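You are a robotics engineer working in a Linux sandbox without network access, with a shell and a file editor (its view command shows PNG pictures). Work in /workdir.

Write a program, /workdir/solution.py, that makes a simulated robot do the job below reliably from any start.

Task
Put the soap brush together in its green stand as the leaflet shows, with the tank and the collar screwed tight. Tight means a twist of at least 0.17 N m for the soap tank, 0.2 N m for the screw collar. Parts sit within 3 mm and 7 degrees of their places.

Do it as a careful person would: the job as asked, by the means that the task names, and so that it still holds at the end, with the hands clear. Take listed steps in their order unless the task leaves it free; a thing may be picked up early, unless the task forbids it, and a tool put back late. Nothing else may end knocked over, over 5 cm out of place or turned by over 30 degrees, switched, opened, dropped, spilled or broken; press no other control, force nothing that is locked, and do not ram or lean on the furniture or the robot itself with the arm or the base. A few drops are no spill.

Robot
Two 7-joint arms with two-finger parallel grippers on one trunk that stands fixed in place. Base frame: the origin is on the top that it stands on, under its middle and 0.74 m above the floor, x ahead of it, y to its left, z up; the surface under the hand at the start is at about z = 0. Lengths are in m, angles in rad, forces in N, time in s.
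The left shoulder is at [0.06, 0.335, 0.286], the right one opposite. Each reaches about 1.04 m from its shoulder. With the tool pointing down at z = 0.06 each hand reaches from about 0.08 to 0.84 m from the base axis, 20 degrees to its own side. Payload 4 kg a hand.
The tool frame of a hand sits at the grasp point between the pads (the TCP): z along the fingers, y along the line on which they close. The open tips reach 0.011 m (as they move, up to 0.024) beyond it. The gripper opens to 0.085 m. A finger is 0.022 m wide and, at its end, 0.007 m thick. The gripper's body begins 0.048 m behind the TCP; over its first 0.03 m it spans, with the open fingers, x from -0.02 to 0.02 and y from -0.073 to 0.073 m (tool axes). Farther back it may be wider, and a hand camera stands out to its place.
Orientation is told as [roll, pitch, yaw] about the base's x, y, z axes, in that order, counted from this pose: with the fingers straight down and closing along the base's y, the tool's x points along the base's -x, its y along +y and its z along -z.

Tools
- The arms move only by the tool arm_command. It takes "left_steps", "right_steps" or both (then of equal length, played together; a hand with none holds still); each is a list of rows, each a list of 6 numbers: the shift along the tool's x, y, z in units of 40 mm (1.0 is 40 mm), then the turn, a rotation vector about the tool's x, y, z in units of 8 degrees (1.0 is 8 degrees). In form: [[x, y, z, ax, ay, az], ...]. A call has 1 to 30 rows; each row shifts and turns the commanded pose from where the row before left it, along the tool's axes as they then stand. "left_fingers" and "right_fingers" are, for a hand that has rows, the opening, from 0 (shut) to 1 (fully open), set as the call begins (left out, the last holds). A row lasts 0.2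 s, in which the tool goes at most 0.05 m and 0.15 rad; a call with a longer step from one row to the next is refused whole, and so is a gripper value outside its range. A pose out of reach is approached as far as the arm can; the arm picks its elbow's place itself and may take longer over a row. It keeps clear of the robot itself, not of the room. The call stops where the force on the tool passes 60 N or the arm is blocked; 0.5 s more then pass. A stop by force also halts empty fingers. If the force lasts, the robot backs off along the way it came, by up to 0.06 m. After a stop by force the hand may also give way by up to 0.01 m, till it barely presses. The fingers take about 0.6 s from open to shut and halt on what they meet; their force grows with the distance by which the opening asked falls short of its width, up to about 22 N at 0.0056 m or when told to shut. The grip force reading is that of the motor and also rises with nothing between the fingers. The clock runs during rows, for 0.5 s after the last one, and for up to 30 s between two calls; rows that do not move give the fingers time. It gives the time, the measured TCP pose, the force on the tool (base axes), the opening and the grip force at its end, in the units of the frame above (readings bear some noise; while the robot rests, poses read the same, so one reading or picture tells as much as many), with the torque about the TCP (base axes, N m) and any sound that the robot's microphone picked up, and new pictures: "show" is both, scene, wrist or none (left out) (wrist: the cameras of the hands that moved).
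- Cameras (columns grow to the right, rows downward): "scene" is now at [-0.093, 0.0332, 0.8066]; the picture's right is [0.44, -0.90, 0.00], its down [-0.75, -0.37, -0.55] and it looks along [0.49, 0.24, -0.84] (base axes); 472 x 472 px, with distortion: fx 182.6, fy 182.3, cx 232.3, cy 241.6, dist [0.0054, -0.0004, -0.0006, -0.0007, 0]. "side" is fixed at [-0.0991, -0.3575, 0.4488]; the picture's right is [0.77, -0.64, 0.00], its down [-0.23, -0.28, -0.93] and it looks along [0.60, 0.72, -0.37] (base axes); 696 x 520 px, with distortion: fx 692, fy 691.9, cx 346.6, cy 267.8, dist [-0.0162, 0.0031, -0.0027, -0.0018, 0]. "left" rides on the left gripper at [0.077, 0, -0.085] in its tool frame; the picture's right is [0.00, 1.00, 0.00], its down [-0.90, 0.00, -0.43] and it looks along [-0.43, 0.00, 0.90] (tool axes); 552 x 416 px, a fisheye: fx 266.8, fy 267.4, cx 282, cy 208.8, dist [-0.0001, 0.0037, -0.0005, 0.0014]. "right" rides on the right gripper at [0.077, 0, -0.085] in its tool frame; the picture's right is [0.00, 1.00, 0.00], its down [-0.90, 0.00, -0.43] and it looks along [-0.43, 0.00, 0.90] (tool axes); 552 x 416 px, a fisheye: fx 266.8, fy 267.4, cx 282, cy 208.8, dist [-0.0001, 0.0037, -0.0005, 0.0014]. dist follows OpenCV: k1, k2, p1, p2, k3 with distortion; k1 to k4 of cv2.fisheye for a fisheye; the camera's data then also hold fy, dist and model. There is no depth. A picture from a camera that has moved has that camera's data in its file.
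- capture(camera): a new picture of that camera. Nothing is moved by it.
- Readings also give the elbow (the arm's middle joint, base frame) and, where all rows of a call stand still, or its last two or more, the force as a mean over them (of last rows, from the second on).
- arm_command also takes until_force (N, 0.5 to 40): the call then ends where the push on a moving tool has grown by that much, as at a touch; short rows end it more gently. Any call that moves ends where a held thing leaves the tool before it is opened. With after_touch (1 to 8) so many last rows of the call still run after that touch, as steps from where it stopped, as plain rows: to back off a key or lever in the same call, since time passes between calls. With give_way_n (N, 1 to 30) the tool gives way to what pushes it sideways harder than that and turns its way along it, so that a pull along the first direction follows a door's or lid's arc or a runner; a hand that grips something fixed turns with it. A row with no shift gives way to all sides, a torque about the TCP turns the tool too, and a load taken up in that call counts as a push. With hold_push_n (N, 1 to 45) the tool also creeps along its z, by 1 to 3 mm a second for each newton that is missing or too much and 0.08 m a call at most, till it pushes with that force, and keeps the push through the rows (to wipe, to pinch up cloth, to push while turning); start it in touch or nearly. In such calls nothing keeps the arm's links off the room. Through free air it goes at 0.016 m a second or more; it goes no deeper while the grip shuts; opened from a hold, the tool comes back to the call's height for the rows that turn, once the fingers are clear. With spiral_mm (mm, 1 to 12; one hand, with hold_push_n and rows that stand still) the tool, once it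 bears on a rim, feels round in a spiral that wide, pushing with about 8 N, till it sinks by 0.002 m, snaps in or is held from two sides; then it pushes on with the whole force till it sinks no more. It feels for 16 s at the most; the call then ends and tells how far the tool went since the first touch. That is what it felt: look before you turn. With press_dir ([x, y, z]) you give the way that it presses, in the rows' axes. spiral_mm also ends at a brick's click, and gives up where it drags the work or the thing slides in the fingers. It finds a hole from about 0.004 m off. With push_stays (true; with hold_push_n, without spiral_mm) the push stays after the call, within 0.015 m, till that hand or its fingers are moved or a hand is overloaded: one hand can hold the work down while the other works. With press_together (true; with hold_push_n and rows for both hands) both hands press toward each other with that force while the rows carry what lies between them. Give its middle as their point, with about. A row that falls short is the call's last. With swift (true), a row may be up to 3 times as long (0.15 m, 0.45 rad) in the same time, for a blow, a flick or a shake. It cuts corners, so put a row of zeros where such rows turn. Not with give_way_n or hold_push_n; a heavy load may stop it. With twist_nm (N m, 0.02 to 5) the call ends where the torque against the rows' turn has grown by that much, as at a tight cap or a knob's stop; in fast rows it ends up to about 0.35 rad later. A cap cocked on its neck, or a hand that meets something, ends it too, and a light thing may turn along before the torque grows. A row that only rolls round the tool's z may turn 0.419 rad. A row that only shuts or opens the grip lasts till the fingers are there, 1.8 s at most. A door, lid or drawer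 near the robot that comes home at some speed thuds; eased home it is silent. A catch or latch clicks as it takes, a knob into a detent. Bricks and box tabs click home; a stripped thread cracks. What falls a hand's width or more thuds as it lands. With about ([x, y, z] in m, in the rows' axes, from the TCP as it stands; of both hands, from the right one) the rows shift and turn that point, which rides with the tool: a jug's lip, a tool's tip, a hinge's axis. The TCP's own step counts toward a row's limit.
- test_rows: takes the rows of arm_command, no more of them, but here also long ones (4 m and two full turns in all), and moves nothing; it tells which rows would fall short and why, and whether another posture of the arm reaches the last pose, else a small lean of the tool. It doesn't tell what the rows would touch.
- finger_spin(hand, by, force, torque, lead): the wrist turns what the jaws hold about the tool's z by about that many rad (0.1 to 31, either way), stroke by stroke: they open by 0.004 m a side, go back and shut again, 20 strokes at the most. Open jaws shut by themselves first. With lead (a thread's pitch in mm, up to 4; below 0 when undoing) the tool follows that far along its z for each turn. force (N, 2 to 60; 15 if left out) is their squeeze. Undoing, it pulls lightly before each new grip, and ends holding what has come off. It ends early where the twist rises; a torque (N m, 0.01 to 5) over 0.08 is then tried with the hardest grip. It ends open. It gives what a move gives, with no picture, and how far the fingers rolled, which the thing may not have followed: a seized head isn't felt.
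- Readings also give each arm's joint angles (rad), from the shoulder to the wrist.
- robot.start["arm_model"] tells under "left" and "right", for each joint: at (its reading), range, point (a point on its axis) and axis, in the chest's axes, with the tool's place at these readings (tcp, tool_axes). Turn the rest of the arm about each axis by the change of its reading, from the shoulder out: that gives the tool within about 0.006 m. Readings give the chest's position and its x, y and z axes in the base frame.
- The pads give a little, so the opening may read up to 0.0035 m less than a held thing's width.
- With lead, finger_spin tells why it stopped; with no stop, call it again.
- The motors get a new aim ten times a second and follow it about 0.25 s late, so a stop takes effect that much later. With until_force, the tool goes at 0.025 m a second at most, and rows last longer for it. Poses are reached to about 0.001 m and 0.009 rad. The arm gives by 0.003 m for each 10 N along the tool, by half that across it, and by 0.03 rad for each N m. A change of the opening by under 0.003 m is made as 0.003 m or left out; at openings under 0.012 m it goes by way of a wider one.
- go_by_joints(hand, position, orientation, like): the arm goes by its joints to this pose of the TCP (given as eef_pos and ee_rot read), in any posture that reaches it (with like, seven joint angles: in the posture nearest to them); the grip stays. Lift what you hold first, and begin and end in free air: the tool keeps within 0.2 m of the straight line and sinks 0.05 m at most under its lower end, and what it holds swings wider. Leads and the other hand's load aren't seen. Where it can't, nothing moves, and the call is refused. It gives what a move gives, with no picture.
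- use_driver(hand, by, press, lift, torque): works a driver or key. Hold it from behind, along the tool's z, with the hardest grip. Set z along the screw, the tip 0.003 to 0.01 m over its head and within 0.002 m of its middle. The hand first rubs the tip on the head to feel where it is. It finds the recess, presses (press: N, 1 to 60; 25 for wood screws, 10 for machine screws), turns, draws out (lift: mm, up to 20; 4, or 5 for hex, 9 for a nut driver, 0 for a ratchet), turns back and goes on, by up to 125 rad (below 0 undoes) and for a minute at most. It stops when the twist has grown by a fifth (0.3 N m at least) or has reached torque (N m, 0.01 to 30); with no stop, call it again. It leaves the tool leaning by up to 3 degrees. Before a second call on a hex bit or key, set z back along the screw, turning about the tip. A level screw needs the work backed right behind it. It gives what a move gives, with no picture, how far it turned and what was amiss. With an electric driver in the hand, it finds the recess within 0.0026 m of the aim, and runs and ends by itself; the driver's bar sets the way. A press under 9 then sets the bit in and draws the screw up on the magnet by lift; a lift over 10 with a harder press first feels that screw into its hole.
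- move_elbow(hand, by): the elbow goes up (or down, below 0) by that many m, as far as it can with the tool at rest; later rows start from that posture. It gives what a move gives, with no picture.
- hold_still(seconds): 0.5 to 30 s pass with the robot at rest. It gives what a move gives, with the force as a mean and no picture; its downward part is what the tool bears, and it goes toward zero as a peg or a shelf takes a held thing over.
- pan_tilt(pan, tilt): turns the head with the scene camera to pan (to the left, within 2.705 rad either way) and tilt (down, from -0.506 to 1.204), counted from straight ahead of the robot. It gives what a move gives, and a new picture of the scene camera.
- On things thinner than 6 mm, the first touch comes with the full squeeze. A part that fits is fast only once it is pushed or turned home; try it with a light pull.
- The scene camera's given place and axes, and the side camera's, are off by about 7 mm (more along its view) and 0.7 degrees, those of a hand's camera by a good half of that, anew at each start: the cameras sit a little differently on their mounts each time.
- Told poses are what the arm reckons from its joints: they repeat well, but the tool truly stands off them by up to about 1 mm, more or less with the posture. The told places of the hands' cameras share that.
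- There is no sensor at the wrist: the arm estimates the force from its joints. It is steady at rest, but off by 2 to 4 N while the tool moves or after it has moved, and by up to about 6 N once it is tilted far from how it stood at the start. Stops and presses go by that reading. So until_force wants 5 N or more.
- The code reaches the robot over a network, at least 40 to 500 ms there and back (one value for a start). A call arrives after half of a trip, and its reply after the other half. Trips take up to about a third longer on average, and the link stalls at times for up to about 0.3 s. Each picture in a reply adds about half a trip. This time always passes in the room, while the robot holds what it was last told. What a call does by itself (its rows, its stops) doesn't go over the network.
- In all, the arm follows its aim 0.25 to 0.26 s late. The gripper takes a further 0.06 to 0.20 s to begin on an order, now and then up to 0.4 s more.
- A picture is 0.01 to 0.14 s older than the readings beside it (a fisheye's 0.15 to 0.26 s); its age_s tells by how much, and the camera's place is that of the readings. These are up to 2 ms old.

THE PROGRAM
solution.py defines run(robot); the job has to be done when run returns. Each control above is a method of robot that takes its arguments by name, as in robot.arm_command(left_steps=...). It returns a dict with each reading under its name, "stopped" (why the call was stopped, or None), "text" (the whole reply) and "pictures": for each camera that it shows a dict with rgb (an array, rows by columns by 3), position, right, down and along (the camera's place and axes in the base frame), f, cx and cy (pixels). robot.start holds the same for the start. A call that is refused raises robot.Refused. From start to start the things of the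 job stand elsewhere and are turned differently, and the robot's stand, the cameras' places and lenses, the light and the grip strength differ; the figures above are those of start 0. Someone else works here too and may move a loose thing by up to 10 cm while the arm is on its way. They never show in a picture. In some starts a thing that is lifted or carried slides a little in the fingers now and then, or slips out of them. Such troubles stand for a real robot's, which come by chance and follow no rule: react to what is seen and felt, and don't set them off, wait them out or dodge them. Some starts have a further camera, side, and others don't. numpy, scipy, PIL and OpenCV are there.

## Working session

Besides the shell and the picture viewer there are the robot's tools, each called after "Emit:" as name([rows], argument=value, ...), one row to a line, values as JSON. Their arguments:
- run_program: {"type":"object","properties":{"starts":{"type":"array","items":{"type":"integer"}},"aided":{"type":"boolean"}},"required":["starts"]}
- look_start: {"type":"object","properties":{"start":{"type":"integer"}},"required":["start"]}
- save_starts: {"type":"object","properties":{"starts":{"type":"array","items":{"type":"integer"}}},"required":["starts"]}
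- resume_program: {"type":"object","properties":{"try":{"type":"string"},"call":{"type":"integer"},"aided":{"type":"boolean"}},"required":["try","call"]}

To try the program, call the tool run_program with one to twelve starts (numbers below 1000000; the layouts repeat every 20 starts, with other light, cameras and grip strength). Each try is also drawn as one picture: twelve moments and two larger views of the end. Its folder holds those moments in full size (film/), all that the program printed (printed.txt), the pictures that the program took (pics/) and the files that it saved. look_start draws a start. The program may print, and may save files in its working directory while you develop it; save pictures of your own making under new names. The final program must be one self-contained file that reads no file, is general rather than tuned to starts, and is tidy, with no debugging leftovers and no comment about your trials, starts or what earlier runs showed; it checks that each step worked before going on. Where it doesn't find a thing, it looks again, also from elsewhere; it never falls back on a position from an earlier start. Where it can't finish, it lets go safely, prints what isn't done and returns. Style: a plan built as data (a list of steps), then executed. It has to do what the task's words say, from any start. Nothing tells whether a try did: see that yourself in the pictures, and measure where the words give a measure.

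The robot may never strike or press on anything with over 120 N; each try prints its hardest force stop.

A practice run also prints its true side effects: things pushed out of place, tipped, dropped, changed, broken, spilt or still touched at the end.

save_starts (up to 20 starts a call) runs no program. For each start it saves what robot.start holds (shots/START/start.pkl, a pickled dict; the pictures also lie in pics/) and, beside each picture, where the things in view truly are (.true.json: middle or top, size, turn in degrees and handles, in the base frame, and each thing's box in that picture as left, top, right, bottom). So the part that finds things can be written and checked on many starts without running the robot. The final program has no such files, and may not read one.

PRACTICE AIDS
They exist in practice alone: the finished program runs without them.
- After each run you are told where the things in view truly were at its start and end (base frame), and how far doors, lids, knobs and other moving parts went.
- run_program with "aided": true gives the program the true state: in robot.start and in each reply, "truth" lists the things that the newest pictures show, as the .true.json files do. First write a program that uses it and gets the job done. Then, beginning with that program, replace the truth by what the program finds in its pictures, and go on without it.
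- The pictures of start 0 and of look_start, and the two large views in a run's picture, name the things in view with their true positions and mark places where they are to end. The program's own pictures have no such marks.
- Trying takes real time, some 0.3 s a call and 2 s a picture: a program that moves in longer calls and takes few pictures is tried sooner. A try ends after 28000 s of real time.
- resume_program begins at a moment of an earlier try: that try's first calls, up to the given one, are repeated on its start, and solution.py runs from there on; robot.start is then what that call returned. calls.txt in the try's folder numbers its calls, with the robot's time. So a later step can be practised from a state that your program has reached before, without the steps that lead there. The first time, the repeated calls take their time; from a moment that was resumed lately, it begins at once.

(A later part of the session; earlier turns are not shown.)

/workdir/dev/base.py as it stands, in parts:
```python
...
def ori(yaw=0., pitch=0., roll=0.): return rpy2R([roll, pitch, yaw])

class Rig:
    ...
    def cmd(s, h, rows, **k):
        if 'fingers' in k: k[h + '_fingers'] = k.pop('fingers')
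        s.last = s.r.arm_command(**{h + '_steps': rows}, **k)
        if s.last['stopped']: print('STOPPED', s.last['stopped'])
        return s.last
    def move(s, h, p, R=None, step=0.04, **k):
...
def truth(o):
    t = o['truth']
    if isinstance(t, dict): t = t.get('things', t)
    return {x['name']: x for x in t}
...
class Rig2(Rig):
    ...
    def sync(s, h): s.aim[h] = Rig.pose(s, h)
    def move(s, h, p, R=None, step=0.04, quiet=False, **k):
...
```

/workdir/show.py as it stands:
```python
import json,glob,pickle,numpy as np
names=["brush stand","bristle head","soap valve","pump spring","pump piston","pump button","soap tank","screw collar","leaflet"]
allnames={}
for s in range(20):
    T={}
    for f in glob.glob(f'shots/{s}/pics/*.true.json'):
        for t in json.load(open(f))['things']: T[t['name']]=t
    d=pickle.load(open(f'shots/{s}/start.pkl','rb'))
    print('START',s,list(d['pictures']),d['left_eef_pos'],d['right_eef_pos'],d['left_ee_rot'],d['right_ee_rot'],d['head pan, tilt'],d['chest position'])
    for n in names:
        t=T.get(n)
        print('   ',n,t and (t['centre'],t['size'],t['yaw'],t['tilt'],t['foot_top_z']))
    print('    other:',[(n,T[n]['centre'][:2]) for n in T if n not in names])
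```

```bash
cd /workdir && python show.py; ls runs; cat dev/e7.py; cat dev/e9.py
```

```text
START 0 ['scene', 'right', 'left', 'side'] [0.3698, 0.4732, 0.3204] [0.3718, 0.0569, 0.2898] [0.0, 0.0, 0.0] [0.002, 0.0, 0.0] [0.461, 0.988] [-0.0002, -0.0, 0.2858]
    brush stand ([0.35, 0.363, 0.011], [0.076, 0.076, 0.022], 145.0, 0, [0.0, 0.022])
    bristle head ([0.213, 0.323, 0.019], [0.054, 0.054, 0.038], 25.0, 0, [0.0, 0.038])
    soap valve ([0.331, 0.054, 0.013], [0.015, 0.015, 0.025], -149.0, 0, [0.0, 0.025])
    pump spring ([0.197, 0.191, 0.013], [0.014, 0.014, 0.026], 69.0, 0, [0.0, 0.026])
    pump piston ([0.44, 0.313, 0.014], [0.019, 0.019, 0.028], -111.0, 0, [0.0, 0.028])
    pump button ([0.383, 0.204, 0.01], [0.033, 0.033, 0.02], 48.0, 0, [0.0, 0.02])
    soap tank ([0.409, 0.106, 0.026], [0.052, 0.052, 0.052], -127.0, 0, [0.0, 0.052])
    screw collar ([0.305, 0.244, 0.007], [0.044, 0.044, 0.014], -36.0, 0, [0.0, 0.014])
    leaflet ([0.612, 0.195, 0.133], [0.42, 0.193, 0.265], -88.0, 0, [0.0, 0.265])
    other: [('caddy divider', [0.328, -0.143]), ('salami slice', [0.329, 0.56]), ('olive slice', [0.411, 0.56]), ('plate hoop', [0.328, -0.173]), ('serving board', [0.429, 0.56]), ('pesto dip', [0.534, 0.525]), ('garlic dip', [0.494, 0.595])]
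START 1 ['scene', 'right', 'left', 'side'] [0.4765, 0.2613, 0.2935] [0.4451, -0.1135, 0.2579] [0.002, -0.004, -0.002] [0.0, 0.0, 0.002] [0.113, 1.119] [-0.0, -0.0, 0.2859]
    brush stand ([0.356, 0.03, 0.011], [0.076, 0.076, 0.022], 89.0, 0, [0.0, 0.022])
    bristle head ([0.363, 0.286, 0.019], [0.054, 0.054, 0.038], 152.0, 0, [0.0, 0.038])
    soap valve ([0.434, 0.127, 0.013], [0.015, 0.015, 0.025], -74.0, 0, [0.0, 0.025])
    pump spring ([0.233, 0.137, 0.013], [0.014, 0.014, 0.026], -22.0, 0, [0.0, 0.026])
    pump piston ([0.391, 0.127, 0.014], [0.019, 0.019, 0.028], 34.0, 0, [0.0, 0.028])
    pump button ([0.264, 0.062, 0.01], [0.033, 0.033, 0.02], -56.0, 0, [0.0, 0.02])
    soap tank ([0.199, -0.014, 0.026], [0.052, 0.052, 0.052], 46.0, 0, [0.0, 0.052])
    screw collar ([0.397, -0.071, 0.007], [0.044, 0.044, 0.014], -70.0, 0, [0.0, 0.014])
    leaflet ([0.611, 0.09, 0.133], [0.42, 0.193, 0.265], -89.0, 0, [0.0, 0.265])
    other: [('caddy divider', [0.328, -0.193]), ('plate hoop', [0.328, -0.313]), ('short rail', [0.51, -0.285])]
START 2 ['scene', 'right', 'left', 'side'] [0.3976, 0.4851, 0.2855] [0.375, 0.0308, 0.2958] [0.0, 0.0, 0.0] [0.0, 0.0, 0.0] [0.408, 1.124] [0.0, 0.0001, 0.2857]
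    brush stand ([0.22, 0.286, 0.011], [0.076, 0.076, 0.022], 130.0, 0, [0.0, 0.022])
    bristle head ([0.313, 0.113, 0.019], [0.054, 0.054, 0.038], 70.0, 0, [0.0, 0.038])
    soap valve ([0.326, 0.222, 0.013], [0.015, 0.015, 0.025], 168.0, 0, [0.0, 0.025])
    pump spring ([0.458, 0.253, 0.013], [0.014, 0.014, 0.026], 158.0, 0, [0.0, 0.026])
    pump piston ([0.358, 0.029, 0.014], [0.019, 0.019, 0.028], 142.0, 0, [0.0, 0.028])
    pump button ([0.228, 0.045, 0.01], [0.033, 0.033, 0.02], 50.0, 0, [0.0, 0.02])
    soap tank ([0.418, 0.143, 0.026], [0.052, 0.052, 0.052], -173.0, 0, [0.0, 0.052])
    screw collar ([0.245, -0.106, 0.007], [0.044, 0.044, 0.014], -90.0, 0, [0.0, 0.014])
    leaflet ([0.633, 0.114, 0.133], [0.42, 0.193, 0.265], -90.0, 0, [0.0, 0.265])
    other: [('olive slice', [0.411, 0.51]), ('salami slice', [0.329, 0.51]), ('serving board', [0.429, 0.51]), ('garlic dip', [0.494, 0.545]), ('pesto dip', [0.534, 0.475]), ('caddy divider', [0.328, -0.193]), ('plate hoop', [0.328, -0.223])]
START 3 ['scene', 'right', 'left', 'side'] [0.3827, 0.4621, 0.3256] [0.3751, 0.027, 0.2744] [0.0, 0.001, 0.0] [0.0, 0.0, 0.0] [0.162, 0.92] [0.0001, -0.0001, 0.2858]
    brush stand ([0.364, 0.137, 0.011], [0.076, 0.076, 0.022], 129.0, 0, [0.0, 0.022])
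    bristle head ([0.482, 0.302, 0.019], [0.054, 0.054, 0.038], 69.0, 0, [0.0, 0.038])
    soap valve ([0.367, 0.303, 0.013], [0.015, 0.015, 0.025], -83.0, 0, [0.0, 0.025])
    pump spring ([0.269, 0.08, 0.013], [0.014, 0.014, 0.026], -114.0, 0, [0.0, 0.026])
    pump piston ([0.243, 0.19, 0.014], [0.019, 0.019, 0.028], -60.0, 0, [0.0, 0.028])
    pump button ([0.443, -0.129, 0.01], [0.033, 0.033, 0.02], -62.0, 0, [0.0, 0.02])
    soap tank ([0.271, 0.006, 0.026], [0.052, 0.052, 0.052], 73.0, 0, [0.0, 0.052])
    screw collar ([0.491, 0.196, 0.007], [0.044, 0.044, 0.014], 78.0, 0, [0.0, 0.014])
    leaflet ([0.637, 0.11, 0.133], [0.42, 0.193, 0.265], -90.0, 0, [0.0, 0.265])
    other: [('caddy divider', [0.328, -0.193]), ('olive slice', [0.411, 0.51]), ('salami slice', [0.329, 0.51]), ('serving board', [0.429, 0.51]), ('plate hoop', [0.328, -0.223]), ('garlic dip', [0.494, 0.545]), ('pesto dip', [0.534, 0.475])]
START 4 ['scene', 'right', 'left', 'side'] [0.4263, 0.62, 0.2604] [0.3714, 0.0588, 0.2967] [0.0, 0.0, 0.0] [0.0, 0.0, 0.0] [0.565, 1.201] [0.0, 0.0002, 0.2857]
    brush stand ([0.27, 0.118, 0.011], [0.076, 0.076, 0.022], 27.0, 0, [0.0, 0.022])
    bristle head ([0.379, 0.408, 0.019], [0.054, 0.054, 0.038], 62.0, 0, [0.0, 0.038])
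    soap valve ([0.221, 0.345, 0.013], [0.015, 0.015, 0.025], -18.0, 0, [0.0, 0.025])
    pump spring ([0.156, 0.234, 0.013], [0.014, 0.014, 0.026], 108.0, 0, [0.0, 0.026])
    pump piston ([0.319, 0.243, 0.014], [0.019, 0.019, 0.028], 102.0, 0, [0.0, 0.028])
    pump button ([0.361, 0.135, 0.01], [0.033, 0.033, 0.02], -84.0, 0, [0.0, 0.02])
    soap tank ([0.381, 0.275, 0.026], [0.052, 0.052, 0.052], 74.0, 0, [0.0, 0.052])
    screw collar ([0.465, 0.099, 0.007], [0.044, 0.044, 0.014], 15.0, 0, [0.0, 0.014])
    leaflet None
    other: [('olive slice', [0.411, 0.61]), ('garlic dip', [0.494, 0.645]), ('serving board', [0.429, 0.61]), ('salami slice', [0.329, 0.61]), ('pesto dip', [0.534, 0.575]), ('caddy divider', [0.328, -0.093]), ('plate hoop', [0.328, -0.153])]
START 5 ['scene', 'right', 'left', 'side'] [0.4655, 0.4584, 0.3265] [0.3751, -0.0263, 0.3183] [0.002, 0.002, 0.0] [0.0, 0.0, -0.002] [0.016, 1.121] [-0.0001, 0.0001, 0.2857]
    brush stand ([0.194, 0.067, 0.011], [0.076, 0.076, 0.022], -75.0, 0, [0.0, 0.022])
    bristle head ([0.332, 0.272, 0.019], [0.054, 0.054, 0.038], 37.0, 0, [0.0, 0.038])
    soap valve ([0.206, 0.195, 0.013], [0.015, 0.015, 0.025], 69.0, 0, [0.0, 0.025])
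    pump spring ([0.376, 0.148, 0.013], [0.014, 0.014, 0.026], 133.0, 0, [0.0, 0.026])
    pump piston ([0.507, 0.273, 0.014], [0.019, 0.019, 0.028], 105.0, 0, [0.0, 0.028])
    pump button ([0.475, 0.173, 0.01], [0.033, 0.033, 0.02], -105.0, 0, [0.0, 0.02])
    soap tank ([0.272, -0.083, 0.026], [0.052, 0.052, 0.052], -35.0, 0, [0.0, 0.052])
    screw collar ([0.284, 0.16, 0.007], [0.044, 0.044, 0.014], -135.0, 0, [0.0, 0.014])
    leaflet None
    other: [('caddy divider', [0.328, -0.193]), ('pesto dip', [0.534, 0.475]), ('garlic dip', [0.494, 0.545]), ('olive slice', [0.411, 0.51]), ('plate hoop', [0.328, -0.253]), ('serving board', [0.429, 0.51]), ('salami slice', [0.329, 0.51])]
START 6 ['scene', 'right', 'left', 'side'] [0.4473, 0.6053, 0.2477] [0.3761, 0.0147, 0.315] [0.0, 0.0, 0.0] [0.0, 0.001, -0.002] [0.267, 1.047] [0.0001, -0.0001, 0.2858]
    brush stand ([0.376, 0.261, 0.011], [0.076, 0.076, 0.022], -146.0, 0, [0.0, 0.022])
    bristle head ([0.384, 0.135, 0.019], [0.054, 0.054, 0.038], 70.0, 0, [0.0, 0.038])
    soap valve ([0.547, 0.413, 0.013], [0.015, 0.015, 0.025], 152.0, 0, [0.0, 0.025])
    pump spring ([0.262, 0.09, 0.013], [0.014, 0.014, 0.026], -19.0, 0, [0.0, 0.026])
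    pump piston ([0.32, 0.063, 0.014], [0.019, 0.019, 0.028], 144.0, 0, [0.0, 0.028])
    pump button ([0.4, 0.048, 0.01], [0.033, 0.033, 0.02], 111.0, 0, [0.0, 0.02])
    soap tank ([0.15, 0.225, 0.026], [0.052, 0.052, 0.052], 86.0, 0, [0.0, 0.052])
    screw collar ([0.252, 0.27, 0.007], [0.044, 0.044, 0.014], 9.0, 0, [0.0, 0.014])
    leaflet None
    other: [('garlic dip', [0.494, 0.595]), ('olive slice', [0.411, 0.56]), ('serving board', [0.429, 0.56]), ('pesto dip', [0.534, 0.525]), ('salami slice', [0.329, 0.56]), ('caddy divider', [0.328, -0.143]), ('plate hoop', [0.328, -0.203])]
START 7 ['scene', 'right', 'left', 'side'] [0.4623, 0.4342, 0.3049] [0.3754, -0.0305, 0.2926] [0.002, -0.002, 0.0] [0.0, 0.0, 0.0] [0.291, 1.114] [0.0, -0.0, 0.2857]
    brush stand ([0.151, 0.018, 0.011], [0.076, 0.076, 0.022], -176.0, 0, [0.0, 0.022])
    bristle head ([0.362, 0.094, 0.019], [0.054, 0.054, 0.038], 46.0, 0, [0.0, 0.038])
    soap valve ([0.322, 0.285, 0.013], [0.015, 0.015, 0.025], -150.0, 0, [0.0, 0.025])
    pump spring ([0.448, 0.138, 0.013], [0.014, 0.014, 0.026], -73.0, 0, [0.0, 0.026])
    pump piston ([0.36, 0.258, 0.014], [0.019, 0.019, 0.028], -84.0, 0, [0.0, 0.028])
    pump button ([0.277, -0.026, 0.01], [0.033, 0.033, 0.02], 101.0, 0, [0.0, 0.02])
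    soap tank ([0.416, -0.012, 0.026], [0.052, 0.052, 0.052], -8.0, 0, [0.0, 0.052])
    screw collar ([0.368, 0.187, 0.007], [0.044, 0.044, 0.014], -66.0, 0, [0.0, 0.014])
    leaflet ([0.599, 0.064, 0.133], [0.42, 0.193, 0.265], -84.0, 0, [0.0, 0.265])
    other: [('caddy divider', [0.328, -0.193]), ('pesto dip', [0.534, 0.475]), ('olive slice', [0.411, 0.51]), ('plate hoop', [0.328, -0.253]), ('garlic dip', [0.494, 0.545]), ('serving board', [0.429, 0.51])]
START 8 ['scene', 'right', 'left', 'side'] [0.4588, 0.5962, 0.2517] [0.3754, 0.0223, 0.3428] [0.0, 0.0, 0.0] [0.0, 0.0, 0.0] [0.553, 1.021] [-0.0001, 0.0, 0.2858]
    brush stand ([0.163, 0.209, 0.011], [0.076, 0.076, 0.022], -77.0, 0, [0.0, 0.022])
    bristle head ([0.371, 0.43, 0.019], [0.054, 0.054, 0.038], -171.0, 0, [0.0, 0.038])
    soap valve ([0.364, 0.199, 0.013], [0.015, 0.015, 0.025], 85.0, 0, [0.0, 0.025])
    pump spring ([0.467, 0.287, 0.013], [0.014, 0.014, 0.026], 158.0, 0, [0.0, 0.026])
    pump piston ([0.433, 0.375, 0.014], [0.019, 0.019, 0.028], 70.0, 0, [0.0, 0.028])
    pump button ([0.19, 0.106, 0.01], [0.033, 0.033, 0.02], -101.0, 0, [0.0, 0.02])
    soap tank ([0.326, 0.063, 0.026], [0.052, 0.052, 0.052], 82.0, 0, [0.0, 0.052])
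    screw collar ([0.443, 0.142, 0.007], [0.044, 0.044, 0.014], 162.0, 0, [0.0, 0.014])
    leaflet None
    other: [('garlic dip', [0.494, 0.645]), ('olive slice', [0.411, 0.61]), ('pesto dip', [0.534, 0.575]), ('serving board', [0.429, 0.61]), ('salami slice', [0.329, 0.61]), ('caddy divider', [0.328, -0.093]), ('plate hoop', [0.328, -0.153])]
START 9 ['scene', 'right', 'left', 'side'] [0.4678, 0.5891, 0.2427] [0.3761, 0.0077, 0.2437] [0.0, 0.0, 0.0] [0.0, 0.0, 0.0] [0.206, 0.963] [-0.0003, 0.0001, 0.2858]
    brush stand ([0.414, 0.328, 0.011], [0.076, 0.076, 0.022], -69.0, 0, [0.0, 0.022])
    bristle head ([0.395, 0.111, 0.019], [0.054, 0.054, 0.038], -11.0, 0, [0.0, 0.038])
    soap valve ([0.404, 0.04, 0.013], [0.015, 0.015, 0.025], -152.0, 0, [0.0, 0.025])
    pump spring ([0.146, 0.204, 0.013], [0.014, 0.014, 0.026], 0.0, 0, [0.0, 0.026])
    pump piston ([0.203, 0.141, 0.014], [0.019, 0.019, 0.028], -123.0, 0, [0.0, 0.028])
    pump button ([0.405, 0.192, 0.01], [0.033, 0.033, 0.02], -43.0, 0, [0.0, 0.02])
    soap tank ([0.276, -0.021, 0.026], [0.052, 0.052, 0.052], -45.0, 0, [0.0, 0.052])
    screw collar ([0.315, 0.117, 0.007], [0.044, 0.044, 0.014], 80.0, 0, [0.0, 0.014])
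    leaflet None
    other: [('garlic dip', [0.494, 0.595]), ('caddy divider', [0.328, -0.143]), ('olive slice', [0.411, 0.56]), ('pesto dip', [0.534, 0.525]), ('serving board', [0.429, 0.56]), ('plate hoop', [0.328, -0.203]), ('salami slice', [0.329, 0.56])]
START 10 ['scene', 'right', 'left', 'side'] [0.4393, 0.3204, 0.3009] [0.4528, -0.0811, 0.339] [0.0, 0.0, 0.0] [0.0, 0.0, 0.0] [0.112, 1.086] [-0.0, -0.0002, 0.2857]
    brush stand ([0.13, 0.03, 0.011], [0.076, 0.076, 0.022], -154.0, 0, [0.0, 0.022])
    bristle head ([0.416, 0.122, 0.019], [0.054, 0.054, 0.038], -32.0, 0, [0.0, 0.038])
    soap valve ([0.456, 0.221, 0.013], [0.015, 0.015, 0.025], 148.0, 0, [0.0, 0.025])
    pump spring ([0.476, 0.071, 0.013], [0.014, 0.014, 0.026], -177.0, 0, [0.0, 0.026])
    pump piston ([0.355, -0.059, 0.014], [0.019, 0.019, 0.028], 76.0, 0, [0.0, 0.028])
    pump button ([0.428, -0.018, 0.01], [0.033, 0.033, 0.02], -179.0, 0, [0.0, 0.02])
    soap tank ([0.273, -0.045, 0.026], [0.052, 0.052, 0.052], 156.0, 0, [0.0, 0.052])
    screw collar ([0.247, 0.115, 0.007], [0.044, 0.044, 0.014], -80.0, 0, [0.0, 0.014])
    leaflet ([0.637, 0.11, 0.133], [0.42, 0.193, 0.265], -90.0, 0, [0.0, 0.265])
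    other: [('caddy divider', [0.328, -0.193]), ('pesto dip', [0.534, 0.475]), ('plate hoop', [0.328, -0.253]), ('olive slice', [0.411, 0.51]), ('serving board', [0.429, 0.51]), ('salami slice', [0.329, 0.51])]
START 11 ['scene', 'right', 'left', 'side'] [0.5038, 0.5831, 0.2429] [0.3765, 0.0106, 0.2533] [0.0, -0.002, 0.002] [0.0, -0.002, 0.002] [0.33, 1.166] [-0.0001, 0.0002, 0.2857]
    brush stand ([0.186, 0.262, 0.011], [0.076, 0.076, 0.022], -2.0, 0, [0.0, 0.022])
    bristle head ([0.352, 0.142, 0.019], [0.054, 0.054, 0.038], 164.0, 0, [0.0, 0.038])
    soap valve ([0.324, 0.269, 0.013], [0.015, 0.015, 0.025], -87.0, 0, [0.0, 0.025])
    pump spring ([0.505, 0.048, 0.013], [0.014, 0.014, 0.026], 150.0, 0, [0.0, 0.026])
    pump piston ([0.394, 0.067, 0.014], [0.019, 0.019, 0.028], -107.0, 0, [0.0, 0.028])
    pump button ([0.273, -0.024, 0.01], [0.033, 0.033, 0.02], -122.0, 0, [0.0, 0.02])
    soap tank ([0.18, 0.042, 0.026], [0.052, 0.052, 0.052], 142.0, 0, [0.0, 0.052])
    screw collar ([0.463, 0.238, 0.007], [0.044, 0.044, 0.014], -36.0, 0, [0.0, 0.014])
    leaflet ([0.637, 0.11, 0.133], [0.42, 0.193, 0.265], -90.0, 0, [0.0, 0.265])
    other: [('garlic dip', [0.494, 0.545]), ('pesto dip', [0.534, 0.475]), ('olive slice', [0.411, 0.51]), ('serving board', [0.429, 0.51]), ('caddy divider', [0.328, -0.193]), ('salami slice', [0.329, 0.51]), ('plate hoop', [0.328, -0.223])]
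START 12 ['scene', 'right', 'left', 'side'] [0.3928, 0.4257, 0.3128] [0.3753, 0.0222, 0.3109] [-0.004, -0.002, 0.002] [0.0, 0.0, 0.0] [0.319, 1.089] [0.0, 0.0, 0.2859]
    brush stand ([0.244, 0.165, 0.011], [0.076, 0.076, 0.022], 25.0, 0, [0.0, 0.022])
    bristle head ([0.316, 0.287, 0.019], [0.054, 0.054, 0.038], 166.0, 0, [0.0, 0.038])
    soap valve ([0.249, 0.356, 0.013], [0.015, 0.015, 0.025], 57.0, 0, [0.0, 0.025])
    pump spring ([0.383, 0.276, 0.013], [0.014, 0.014, 0.026], 40.0, 0, [0.0, 0.026])
    pump piston ([0.429, 0.277, 0.014], [0.019, 0.019, 0.028], -151.0, 0, [0.0, 0.028])
    pump button ([0.085, 0.22, 0.01], [0.033, 0.033, 0.02], -93.0, 0, [0.0, 0.02])
    soap tank ([0.331, 0.041, 0.026], [0.052, 0.052, 0.052], 174.0, 0, [0.0, 0.052])
    screw collar ([0.359, -0.033, 0.007], [0.044, 0.044, 0.014], -17.0, 0, [0.0, 0.014])
    leaflet ([0.578, 0.226, 0.133], [0.42, 0.193, 0.265], -92.0, 0, [0.0, 0.265])
    other: [('caddy divider', [0.278, -0.093]), ('plate hoop', [0.278, -0.213]), ('pesto dip', [0.484, 0.575]), ('olive slice', [0.361, 0.61])]
START 13 ['scene', 'right', 'left', 'side'] [0.3984, 0.5908, 0.3481] [0.3725, 0.0527, 0.2759] [0.0, -0.002, 0.0] [-0.002, 0.002, -0.002] [0.513, 0.902] [-0.0002, 0.0, 0.2856]
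    brush stand ([0.465, 0.295, 0.011], [0.076, 0.076, 0.022], -95.0, 0, [0.0, 0.022])
    bristle head ([0.36, 0.255, 0.019], [0.054, 0.054, 0.038], 49.0, 0, [0.0, 0.038])
    soap valve ([0.285, 0.233, 0.013], [0.015, 0.015, 0.025], 62.0, 0, [0.0, 0.025])
    pump spring ([0.34, 0.066, 0.013], [0.014, 0.014, 0.026], -41.0, 0, [0.0, 0.026])
    pump piston ([0.223, -0.031, 0.014], [0.019, 0.019, 0.028], -30.0, 0, [0.0, 0.028])
    pump button ([0.369, -0.049, 0.01], [0.033, 0.033, 0.02], 137.0, 0, [0.0, 0.02])
    soap tank ([0.255, 0.122, 0.026], [0.052, 0.052, 0.052], 71.0, 0, [0.0, 0.052])
    screw collar ([0.343, 0.136, 0.007], [0.044, 0.044, 0.014], 90.0, 0, [0.0, 0.014])
    leaflet ([0.637, 0.11, 0.133], [0.42, 0.193, 0.265], -90.0, 0, [0.0, 0.265])
    other: [('caddy divider', [0.328, -0.193]), ('olive slice', [0.411, 0.51]), ('garlic dip', [0.494, 0.545]), ('salami slice', [0.329, 0.51]), ('plate hoop', [0.328, -0.223]), ('serving board', [0.429, 0.51]), ('pesto dip', [0.534, 0.475])]
START 14 ['scene', 'right', 'left', 'side'] [0.4605, 0.4821, 0.2414] [0.3762, -0.0042, 0.3456] [0.0, 0.0, 0.0] [0.0, 0.0, 0.0] [0.016, 1.096] [0.0, 0.0, 0.2859]
    brush stand ([0.217, 0.182, 0.011], [0.076, 0.076, 0.022], -4.0, 0, [0.0, 0.022])
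    bristle head ([0.231, 0.081, 0.019], [0.054, 0.054, 0.038], -161.0, 0, [0.0, 0.038])
    soap valve ([0.443, 0.158, 0.013], [0.015, 0.015, 0.025], -15.0, 0, [0.0, 0.025])
    pump spring ([0.299, 0.255, 0.013], [0.014, 0.014, 0.026], 177.0, 0, [0.0, 0.026])
    pump piston ([0.337, -0.033, 0.014], [0.019, 0.019, 0.028], -105.0, 0, [0.0, 0.028])
    pump button ([0.3, 0.203, 0.01], [0.033, 0.033, 0.02], 115.0, 0, [0.0, 0.02])
    soap tank ([0.402, 0.092, 0.026], [0.052, 0.052, 0.052], -11.0, 0, [0.0, 0.052])
    screw collar ([0.216, -0.107, 0.007], [0.044, 0.044, 0.014], 157.0, 0, [0.0, 0.014])
    leaflet ([0.574, 0.126, 0.133], [0.42, 0.193, 0.265], -90.0, 0, [0.0, 0.265])
    other: [('pesto dip', [0.484, 0.475]), ('garlic dip', [0.444, 0.545]), ('olive slice', [0.361, 0.51]), ('serving board', [0.379, 0.51]), ('salami slice', [0.279, 0.51]), ('caddy divider', [0.278, -0.193]), ('plate hoop', [0.278, -0.223])]
START 15 ['scene', 'right', 'left', 'side'] [0.4625, 0.2864, 0.275] [0.4519, -0.0858, 0.3132] [-0.001, -0.002, 0.0] [0.0, 0.0, 0.0] [0.134, 1.049] [0.0001, 0.0, 0.2857]
    brush stand ([0.337, -0.042, 0.011], [0.076, 0.076, 0.022], -22.0, 0, [0.0, 0.022])
    bristle head ([0.296, 0.29, 0.019], [0.054, 0.054, 0.038], 111.0, 0, [0.0, 0.038])
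    soap valve ([0.454, 0.18, 0.013], [0.015, 0.015, 0.025], -134.0, 0, [0.0, 0.025])
    pump spring ([0.508, 0.182, 0.013], [0.014, 0.014, 0.026], 73.0, 0, [0.0, 0.026])
    pump piston ([0.288, 0.21, 0.014], [0.019, 0.019, 0.028], -166.0, 0, [0.0, 0.028])
    pump button ([0.364, 0.168, 0.01], [0.033, 0.033, 0.02], 179.0, 0, [0.0, 0.02])
    soap tank ([0.367, 0.102, 0.026], [0.052, 0.052, 0.052], -18.0, 0, [0.0, 0.052])
    screw collar ([0.238, 0.057, 0.007], [0.044, 0.044, 0.014], -11.0, 0, [0.0, 0.014])
    leaflet ([0.637, 0.11, 0.133], [0.42, 0.193, 0.265], -90.0, 0, [0.0, 0.265])
    other: [('caddy divider', [0.328, -0.193]), ('plate hoop', [0.328, -0.283]), ('pesto dip', [0.534, 0.475]), ('olive slice', [0.411, 0.51]), ('serving board', [0.429, 0.51])]
START 16 ['scene', 'right', 'left', 'side'] [0.4698, 0.4473, 0.2914] [0.3749, -0.026, 0.2665] [0.0, 0.0, 0.002] [0.0, 0.002, 0.0] [0.045, 1.059] [0.0, 0.0, 0.2859]
    brush stand ([0.428, 0.189, 0.011], [0.076, 0.076, 0.022], -76.0, 0, [0.0, 0.022])
    bristle head ([0.276, 0.151, 0.019], [0.054, 0.054, 0.038], -173.0, 0, [0.0, 0.038])
    soap valve ([0.338, 0.299, 0.013], [0.015, 0.015, 0.025], -56.0, 0, [0.0, 0.025])
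    pump spring ([0.311, 0.094, 0.013], [0.014, 0.014, 0.026], -35.0, 0, [0.0, 0.026])
    pump piston ([0.391, 0.057, 0.014], [0.019, 0.019, 0.028], -125.0, 0, [0.0, 0.028])
    pump button ([0.29, 0.031, 0.01], [0.033, 0.033, 0.02], 69.0, 0, [0.0, 0.02])
    soap tank ([0.217, -0.028, 0.026], [0.052, 0.052, 0.052], 97.0, 0, [0.0, 0.052])
    screw collar ([0.476, 0.032, 0.007], [0.044, 0.044, 0.014], -117.0, 0, [0.0, 0.014])
    leaflet None
    other: [('caddy divider', [0.328, -0.193]), ('pesto dip', [0.534, 0.475]), ('olive slice', [0.411, 0.51]), ('garlic dip', [0.494, 0.545]), ('plate hoop', [0.328, -0.253]), ('serving board', [0.429, 0.51]), ('salami slice', [0.329, 0.51])]
START 17 ['scene', 'right', 'left', 'side'] [0.3795, 0.2598, 0.3461] [0.3663, -0.0844, 0.3484] [0.0, 0.0, 0.002] [0.0, 0.0, 0.0] [0.3, 0.888] [-0.0001, -0.0002, 0.2859]
    brush stand ([0.462, 0.207, 0.011], [0.076, 0.076, 0.022], -2.0, 0, [0.0, 0.022])
    bristle head ([0.275, 0.308, 0.019], [0.054, 0.054, 0.038], 91.0, 0, [0.0, 0.038])
    soap valve ([0.329, 0.091, 0.013], [0.015, 0.015, 0.025], 39.0, 0, [0.0, 0.025])
    pump spring ([0.275, 0.016, 0.013], [0.014, 0.014, 0.026], 145.0, 0, [0.0, 0.026])
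    pump piston ([0.41, 0.077, 0.014], [0.019, 0.019, 0.028], 50.0, 0, [0.0, 0.028])
    pump button ([0.339, -0.124, 0.01], [0.033, 0.033, 0.02], 47.0, 0, [0.0, 0.02])
    soap tank ([0.398, -0.01, 0.026], [0.052, 0.052, 0.052], -85.0, 0, [0.0, 0.052])
    screw collar ([0.483, 0.121, 0.007], [0.044, 0.044, 0.014], -79.0, 0, [0.0, 0.014])
    leaflet None
    other: [('caddy divider', [0.328, -0.193]), ('plate hoop', [0.328, -0.343]), ('hoop holder', [0.328, -0.283]), ('drain bung', [0.226, -0.22])]
START 18 ['scene', 'right', 'left', 'side'] [0.4709, 0.4142, 0.2671] [0.375, -0.0312, 0.3465] [0.0, -0.001, 0.0] [0.0, 0.0, 0.0] [0.51, 1.14] [0.0001, -0.0001, 0.2857]
    brush stand ([0.119, 0.077, 0.011], [0.076, 0.076, 0.022], 180.0, 0, [0.0, 0.022])
    bristle head ([0.453, 0.317, 0.019], [0.054, 0.054, 0.038], -66.0, 0, [0.0, 0.038])
    soap valve ([0.309, 0.189, 0.013], [0.015, 0.015, 0.025], 85.0, 0, [0.0, 0.025])
    pump spring ([0.427, 0.191, 0.013], [0.014, 0.014, 0.026], 118.0, 0, [0.0, 0.026])
    pump piston ([0.294, -0.034, 0.014], [0.019, 0.019, 0.028], 89.0, 0, [0.0, 0.028])
    pump button ([0.41, 0.019, 0.01], [0.033, 0.033, 0.02], -78.0, 0, [0.0, 0.02])
    soap tank ([0.299, 0.063, 0.026], [0.052, 0.052, 0.052], 176.0, 0, [0.0, 0.052])
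    screw collar ([0.318, 0.244, 0.007], [0.044, 0.044, 0.014], -89.0, 0, [0.0, 0.014])
    leaflet None
    other: [('pesto dip', [0.534, 0.475]), ('olive slice', [0.411, 0.51]), ('garlic dip', [0.494, 0.545]), ('serving board', [0.429, 0.51]), ('salami slice', [0.329, 0.51]), ('caddy divider', [0.328, -0.193]), ('plate hoop', [0.328, -0.253])]
START 19 ['scene', 'right', 'left', 'side'] [0.4286, 0.6183, 0.2611] [0.3755, 0.019, 0.2604] [-0.002, 0.002, 0.0] [0.0, 0.001, 0.0] [0.257, 1.033] [-0.0, -0.0, 0.2858]
    brush stand ([0.285, 0.287, 0.011], [0.076, 0.076, 0.022], -47.0, 0, [0.0, 0.022])
    bristle head ([0.339, -0.02, 0.019], [0.054, 0.054, 0.038], 76.0, 0, [0.0, 0.038])
    soap valve ([0.482, 0.168, 0.013], [0.015, 0.015, 0.025], 7.0, 0, [0.0, 0.025])
    pump spring ([0.482, 0.036, 0.013], [0.014, 0.014, 0.026], 110.0, 0, [0.0, 0.026])
    pump piston ([0.354, 0.145, 0.014], [0.019, 0.019, 0.028], 39.0, 0, [0.0, 0.028])
    pump button ([0.417, 0.249, 0.01], [0.033, 0.033, 0.02], -18.0, 0, [0.0, 0.02])
    soap tank ([0.283, 0.158, 0.026], [0.052, 0.052, 0.052], 16.0, 0, [0.0, 0.052])
    screw collar ([0.433, 0.093, 0.007], [0.044, 0.044, 0.014], -88.0, 0, [0.0, 0.014])
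    leaflet ([0.637, 0.11, 0.133], [0.42, 0.193, 0.265], -90.0, 0, [0.0, 0.265])
    other: [('garlic dip', [0.494, 0.545]), ('olive slice', [0.411, 0.51]), ('serving board', [0.429, 0.51]), ('caddy divider', [0.328, -0.193]), ('salami slice', [0.329, 0.51]), ('pesto dip', [0.534, 0.475]), ('plate hoop', [0.328, -0.223])]
002_start0
003_start0
004_start3
005_start3
006_start3
007_start3
008_start3
009_start3
010_start3
def run(robot):
    g = Rig2(robot); h = 'left'
    def look():
        o = robot.capture(camera='left'); T = truth(o)
        print('     ', [(n[-5:], T[n]['centre'], T[n]['yaw'], T[n]['tilt']) for n in ('brush stand', 'bristle head', 'soap tank', 'pump piston') if n in T])
    look()
    for i in range(6):
        g.last = o = robot.finger_spin(hand=h, by=3.0, force=15, lead=2.0, torque=0.25)
        extra(o); print(o[h+'_eef_pos'], o[h+'_ee_rot'], o[h+'_wrist_force'], o[h+'_torque'], o[h+'_width'], o['time_s'], o[h+'_joint angles'])
        look()
def run(robot):
    g = Rig2(robot); h = 'left'
    def look(o, tag=''):
        T = truth(o)
        print(tag, o[h+'_eef_pos'], o[h+'_ee_rot'], 'F', o[h+'_wrist_force'], 'T', o[h+'_torque'], o[h+'_width'], o['time_s'], o[h+'_joint angles'][6], [(n[-5:], T[n]['foot_top_z'][0], T[n]['yaw']) for n in ('brush stand', 'bristle head', 'soap tank') if n in T], [l for l in o['text'].split('\n') if not l.startswith(('left', 'right_', 'chest', 'head', 'time'))])
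    for stroke in range(4):
        o = g.cmd(h, [[0]*6]*5, hold_push_n=25); look(o, 'press')
        for k in range(8):
            o = g.cmd(h, [[0,0,0,0,0,1]]*3 + [[0]*6]*3, hold_push_n=25); look(o, 'turn')
        g.cmd(h, [[0,0,-0.01,0,0,0]]*2)
        o = g.cmd(h, [[0]*6]*2, fingers=0.85); look(o, 'open')
        o = g.cmd(h, [[0,0,0,0,0,-2.4]]*10); look(o, 'back')
        o = g.cmd(h, [[0]*6]*2, fingers=0.); look(o, 'shut')
```

```bash
cd /workdir && cat dev/e6.py; cat dev/e8.py; cat runs/007_start3/calls.txt | tail -30; ls runs/007_start3 runs/007_start3/pics | head -80
```

```text
def run(robot):
    g = Rig2(robot); h = 'left'
    T = truth(robot.capture(camera='right'))
    T.update(truth(robot.capture(camera='left')))
    R = ori(-3.0)
    def pick(n, w, tipz, op, cl=0.):
        c = T[n]['centre']
        o = g.move(h, [c[0], c[1], 0.17], R, show='wrist', fingers=op)
        T.update(truth(o)); c = T[n]['centre']
        o = g.move(h, [c[0], c[1], 0.085], R, show='wrist')
        T.update(truth(o)); c = T[n]['centre']
        g.move(h, np.array([c[0], c[1], tipz + tip(w)]), R, step=0.02)
        o = g.cmd(h, [[0]*6]*2, fingers=cl, show='wrist')
        print('GRIP', n, o[h+'_width'], o[h+'_finger_force']); tr(o, n)
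        o = g.move(h, [c[0], c[1], 0.17], R, show='wrist'); tr(o, n)
    def place(n, z0, depth, op, rel=True, N=4):
        c = T['brush stand']['centre']
        o = g.move(h, [c[0], c[1], 0.17], R, show='wrist'); T.update(tr(o, n, 'brush stand')); c = T['brush stand']['centre']
        o = g.move(h, np.array([c[0], c[1], z0]), R, step=0.02, show='wrist'); tr(o, n)
        for i in range(N):
            o = g.move(h, [c[0], c[1], z0 - depth*(i+1)/N], R, step=0.002, until_force=6, show='wrist'); tr(o, n)
            if o['stopped']: break
        if rel:
            o = g.cmd(h, [[0]*6]*2, fingers=op, show='wrist'); tr(o, n)
            o = g.move(h, [c[0], c[1], 0.17], R, show='wrist'); T.update(tr(o, *NAMES))
    g.move(h, [0.42, 0.2, 0.17], ori(-1.5))
    g.move(h, [0.42, 0.2, 0.17], R)
    g.last = o = robot.move_elbow(hand=h, by=0.2); print(o['left_joint angles'])
    pick('pump piston', 0.019, 0.002, 0.5)
    place('pump piston', 0.002 + tip(0.019) + 0.080, 0.015, 0.5, N=5)
    pick('soap tank', 0.052, 0.02, 1.0)
    place('soap tank', 0.02 + tip(0.052) + 0.07, 0.04, 1.0, rel=False)
def run(robot):
    g = Rig2(robot); h = 'left'
    def look(o):
        T = truth(robot.capture(camera='left'))
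        extra(o); print(o[h+'_eef_pos'], o[h+'_ee_rot'], o[h+'_wrist_force'], o[h+'_torque'], o[h+'_width'], o['time_s'], o[h+'_joint angles'])
        print('     ', [(n[-5:], T[n]['centre'], T[n]['yaw'], T[n]['tilt']) for n in ('brush stand', 'bristle head', 'soap tank', 'pump piston') if n in T])
    for F in (10, 20, 30, 40):
        o = g.cmd(h, [[0]*6]*5, hold_push_n=F); look(o)
        o = g.cmd(h, [[0,0,0,0,0,1]]*7, hold_push_n=F); look(o)
50 61.4 s capture
51 61.6 s capture
52 64.7 s arm_command
53 67.8 s arm_command
54 69.0 s move_elbow
55 70.9 s arm_command
56 72.4 s arm_command
57 76.8 s arm_command
58 78.2 s arm_command
59 80.0 s arm_command
60 81.5 s arm_command
61 83.0 s arm_command
62 84.1 s arm_command
63 85.2 s arm_command
64 86.4 s arm_command
65 87.5 s arm_command
66 88.6 s arm_command
67 90.1 s arm_command
68 91.3 s arm_command
69 93.1 s arm_command
70 94.4 s arm_command
71 95.7 s arm_command
72 98.1 s arm_command
73 99.6 s arm_command
74 101.2 s arm_command
75 102.6 s arm_command
76 104.3 s arm_command
77 106.3 s arm_command
78 108.0 s arm_command
79 109.3 s arm_command
runs/007_start3:
calls.txt
film
film.png
pics
printed.txt
solution.py

runs/007_start3/pics:
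062_left.json
062_left.png
063_right.json
063_right.png
064_left.json
064_left.png
069_left.json
069_left.png
070_left.json
070_left.png
073_left.json
073_left.png
074_left.json
074_left.png
075_left.json
075_left.png
076_left.json
076_left.png
078_left.json
078_left.png
079_left.json
079_left.png
080_left.json
080_left.png
081_left.json
081_left.png
082_left.json
082_left.png
084_left.json
084_left.png
085_left.json
085_left.png
086_left.json
086_left.png
087_left.json
087_left.png
090_left.json
090_left.png
091_left.json
091_left.png
093_left.json
093_left.png
094_left.json
094_left.png
095_left.json
095_left.png
096_left.json
096_left.png
098_left.json
098_left.png
099_left.json
099_left.png
```

View /workdir/runs/007_start3/film.png

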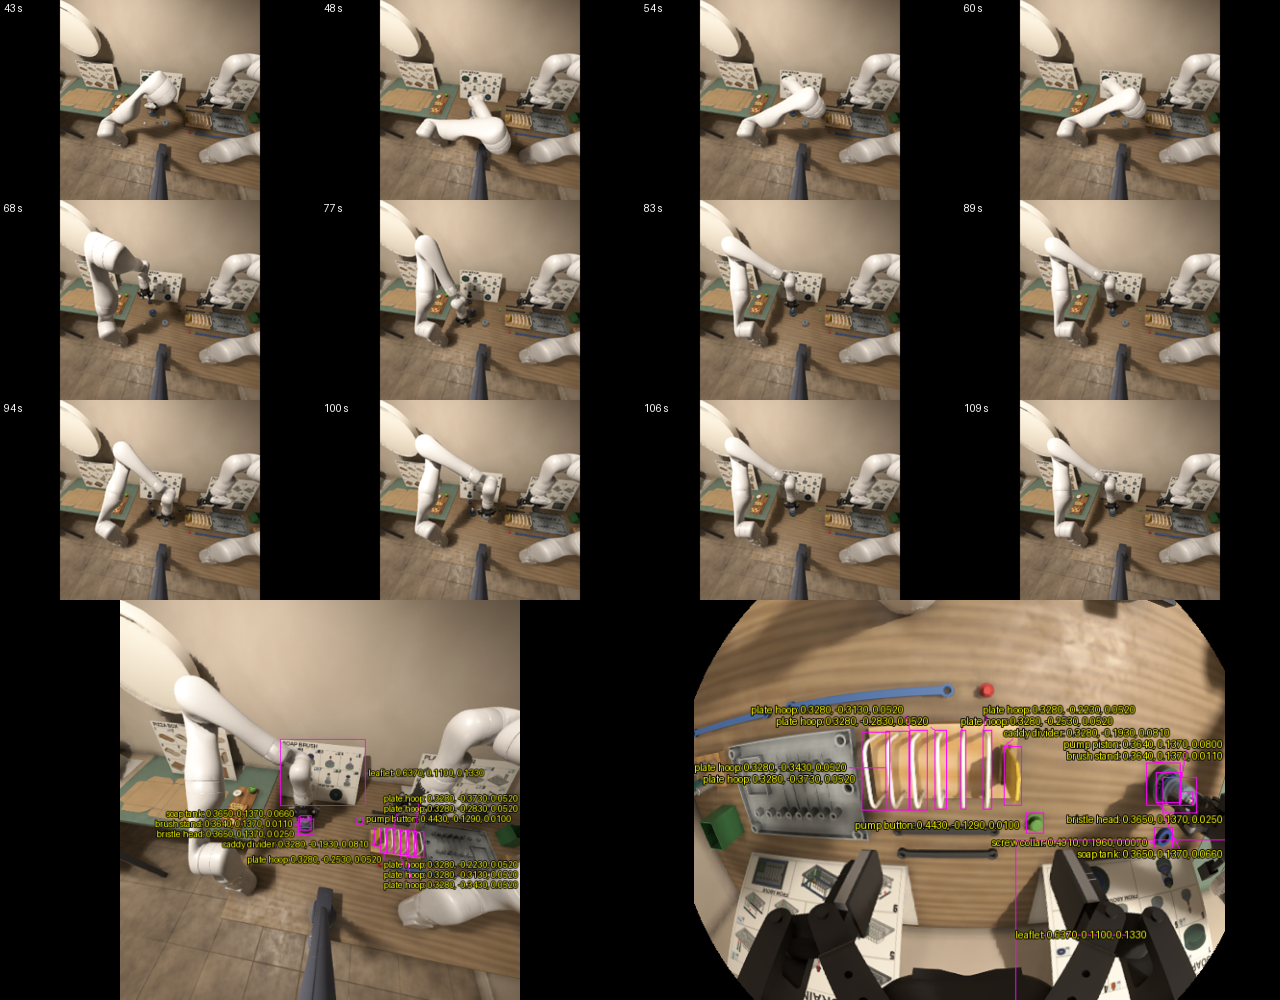

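```bash
cd /workdir && cat > dev/e10.py <<'EOF'
def run(robot):
    g = Rig2(robot); h = 'left'
    def look(o, tag='', h='left'):
        T = truth(o)
        print(tag, o[h+'_eef_pos'], o[h+'_ee_rot'], 'F', o[h+'_wrist_force'], 'T', o[h+'_torque'], o[h+'_width'], o['time_s'], o[h+'_joint angles'][6], [(n[-5:], T[n]['foot_top_z'][0], T[n]['yaw']) for n in ('brush stand', 'bristle head', 'soap tank') if n in T], [l for l in o['text'].split('\n') if not l.startswith(('left', 'right_', 'chest', 'head', 'time'))])
    c = np.array([0.364, 0.137])
    for stroke in range(3):
        o = g.cmd(h, [[0]*6]*4, hold_push_n=15); look(o, 'press')
        for k in range(4):
            o = g.cmd(h, [[0,0,0,0,0,2]]*3 + [[0]*6]*2, hold_push_n=15); look(o, 'turn')
        o = g.cmd(h, [[0,0,-0.1,0,0,0]]); look(o, 'ease')
        o = g.cmd(h, [[0]*6]*2, fingers=0.85); look(o, 'open')
        o = g.cmd(h, [[0,0,0,0,0,-2.4]]*10); look(o, 'back')
        g.sync(h)
        g.move(h, [c[0], c[1], 0.081], ori(-3.0))
        if stroke < 2: o = g.cmd(h, [[0]*6]*2, fingers=0.); look(o, 'shut')
    g.move(h, [c[0], c[1], 0.2], ori(-3.0), show='both')
    robot.capture(camera='side')
EOF
cat dev/base.py dev/kin.py dev/e10.py > solution.py
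```

```text
(no output)
```

Emit:
resume_program(try="007_start3", call=79, aided=true)

```text
start 3: the program ran to its end; ended at 167 s after 31 calls; force stops 0; side effects: none; picture: runs/011_start3/film.png
truly, at the start (base frame, m): brush stand middle [0.364, 0.137, 0.011], turned 129.0 degrees; bristle head middle [0.482, 0.302, 0.019], turned 69.0 degrees; soap valve middle [0.367, 0.303, 0.013], turned -83.0 degrees; pump spring middle [0.269, 0.08, 0.013], turned -114.0 degrees; pump piston middle [0.243, 0.19, 0.014], turned -60.0 degrees; pump button middle [0.443, -0.129, 0.01], turned -62.0 degrees; soap tank middle [0.271, 0.006, 0.026], turned 73.0 degrees; screw collar middle [0.491, 0.196, 0.007], turned 78.0 degrees; caddy divider middle [0.328, -0.193, 0.081], turned 0.0 degrees; olive slice middle [0.411, 0.51, 0.021], turned -90.0 degrees; salami slice middle [0.329, 0.51, 0.021], turned -90.0 degrees; serving board middle [0.429, 0.51, 0.005], turned -90.0 degrees; leaflet middle [0.637, 0.11, 0.133], turned -90.0 degrees; plate hoop middle [0.328, -0.223, 0.052], turned -90.0 degrees; garlic dip middle [0.494, 0.545, 0.024], turned -90.0 degrees; pesto dip middle [0.534, 0.475, 0.024], turned -90.0 degrees
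truly, at the end (base frame, m): brush stand middle [0.365, 0.136, 0.011], turned 128.0 degrees; bristle head middle [0.365, 0.135, 0.025], turned 68.0 degrees; soap valve middle [0.364, 0.136, 0.047], turned -91.0 degrees; pump spring middle [0.365, 0.136, 0.063], turned -121.0 degrees; pump piston middle [0.366, 0.136, 0.08], turned -72.0 degrees; pump button middle [0.443, -0.129, 0.01], turned -62.0 degrees; soap tank middle [0.365, 0.135, 0.061], turned -148.0 degrees; screw collar middle [0.491, 0.196, 0.007], turned 78.0 degrees; caddy divider middle [0.328, -0.193, 0.081], turned 0.0 degrees; plate hoop middle [0.328, -0.253, 0.052], turned -90.0 degrees; plate hoop middle [0.328, -0.223, 0.052], turned -90.0 degrees; plate hoop middle [0.328, -0.283, 0.052], turned -90.0 degrees; plate hoop middle [0.328, -0.313, 0.052], turned -90.0 degrees; plate hoop middle [0.328, -0.343, 0.052], turned -90.0 degrees; plate hoop middle [0.328, -0.373, 0.052], turned -90.0 degrees; hoop holder middle [0.328, -0.283, 0.026], turned -90.0 degrees
0), (' head', 0.006, 72.0), (' tank', 0.037, 45.0)] []
back [0.3647, 0.138, 0.0768] [0.002, 0.002, -2.999] F [-1.7, -0.8, 0.3] T [0.23, -0.07, -0.05] 0.0729 145.0 0.258 [('stand', 0.0, 129.0), (' head', 0.006, 72.0), (' tank', 0.037, 45.0)] []
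move left [0.364 0.137 0.081] err [ 0.1 -0.6  0.4] [-0.002 -0.002 -0.   ] F [-0.8, -1.5, -0.9] T [0.29, 0.15, -0.13] w 0.0729 t 145.9 q [1.335, 0.747, 1.159, 2.136, -0.923, 0.897, 0.244]
shut [0.3642, 0.1366, 0.0816] [-0.003, 0.001, -3.0] F [-1.4, -1.0, -0.7] T [0.15, 0.05, -0.15] 0.0512 147.8 0.237 [('stand', 0.0, 129.0), (' head', 0.006, 71.0), (' tank', 0.037, 45.0)] []
press [0.3645, 0.1365, 0.0814] [-0.003, 0.001, -3.0] F [-2.8, 0.6, 14.9] T [0.21, 0.17, -0.12] 0.0512 149.3 0.236 [('stand', 0.0, 129.0), (' head', 0.006, 72.0), (' tank', 0.037, 45.0)] []
turn [0.3652, 0.1373, 0.0812] [-0.002, 0.002, 2.447] F [-2.7, 1.9, 14.3] T [0.06, -0.1, 0.07] 0.0512 151.6 0.902 [('stand', 0.0, 128.0), (' head', 0.006, 71.0), (' tank', 0.036, -3.0)] []
turn [0.3662, 0.1368, 0.0808] [-0.002, 0.002, 1.607] F [-0.4, 2.9, 15.0] T [-0.13, 0.13, 0.2] 0.0512 153.9 1.531 [('stand', 0.0, 128.0), (' head', 0.006, 70.0), (' tank', 0.036, -51.0)] []
turn [0.3669, 0.1361, 0.0804] [-0.004, 0.0, 0.77] F [1.7, 2.2, 14.8] T [-0.01, 0.0, 0.12] 0.0512 156.2 2.136 [('stand', 0.0, 128.0), (' head', 0.006, 69.0), (' tank', 0.035, -99.0)] []
turn [0.3667, 0.135, 0.0802] [-0.003, -0.004, -0.072] F [0.1, 0.3, 16.0] T [-0.12, 0.43, 0.11] 0.0512 158.5 2.726 [('stand', 0.0, 128.0), (' head', 0.006, 68.0), (' tank', 0.035, -148.0)] []
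ease [0.3658, 0.1349, 0.0804] [-0.002, -0.004, -0.072] F [1.5, -0.8, 6.6] T [-0.26, 0.31, 0.16] 0.0512 159.4 2.719 [('stand', 0.0, 128.0), (' head', 0.006, 68.0), (' tank', 0.035, -148.0)] []
open [0.3657, 0.135, 0.0805] [-0.002, -0.004, -0.072] F [-0.1, 0.6, 0.8] T [-0.12, 0.27, 0.12] 0.0723 161.2 2.719 [('stand', 0.0, 128.0), (' head', 0.006, 68.0), (' tank', 0.035, -148.0)] []
back [0.3638, 0.1362, 0.0773] [-0.002, 0.002, -3.002] F [-0.3, -0.3, -0.5] T [0.03, 0.13, 0.08] 0.0723 164.6 0.339 [('stand', 0.0, 128.0), (' head', 0.006, 68.0), (' tank', 0.035, -148.0)] []
move left [0.364 0.137 0.081] err [0.3 0.5 0.2] [0.    0.    0.001] F [-1.5, 1.2, 0.6] T [-0.32, -0.06, 0.03] w 0.0723 t 165.5 q [1.384, 0.838, 1.288, 2.136, -1.004, 1.007, 0.332]
move left [0.364 0.137 0.2  ] err [0.  0.9 0. ] [ 0.    -0.002  0.001] F [-1.3, -1.1, 0.7] T [0.13, 0.09, -0.05] w 0.0723 t 166.7 q [1.557, 0.661, 1.557, 1.976, -0.707, 1.244, 0.117]
```

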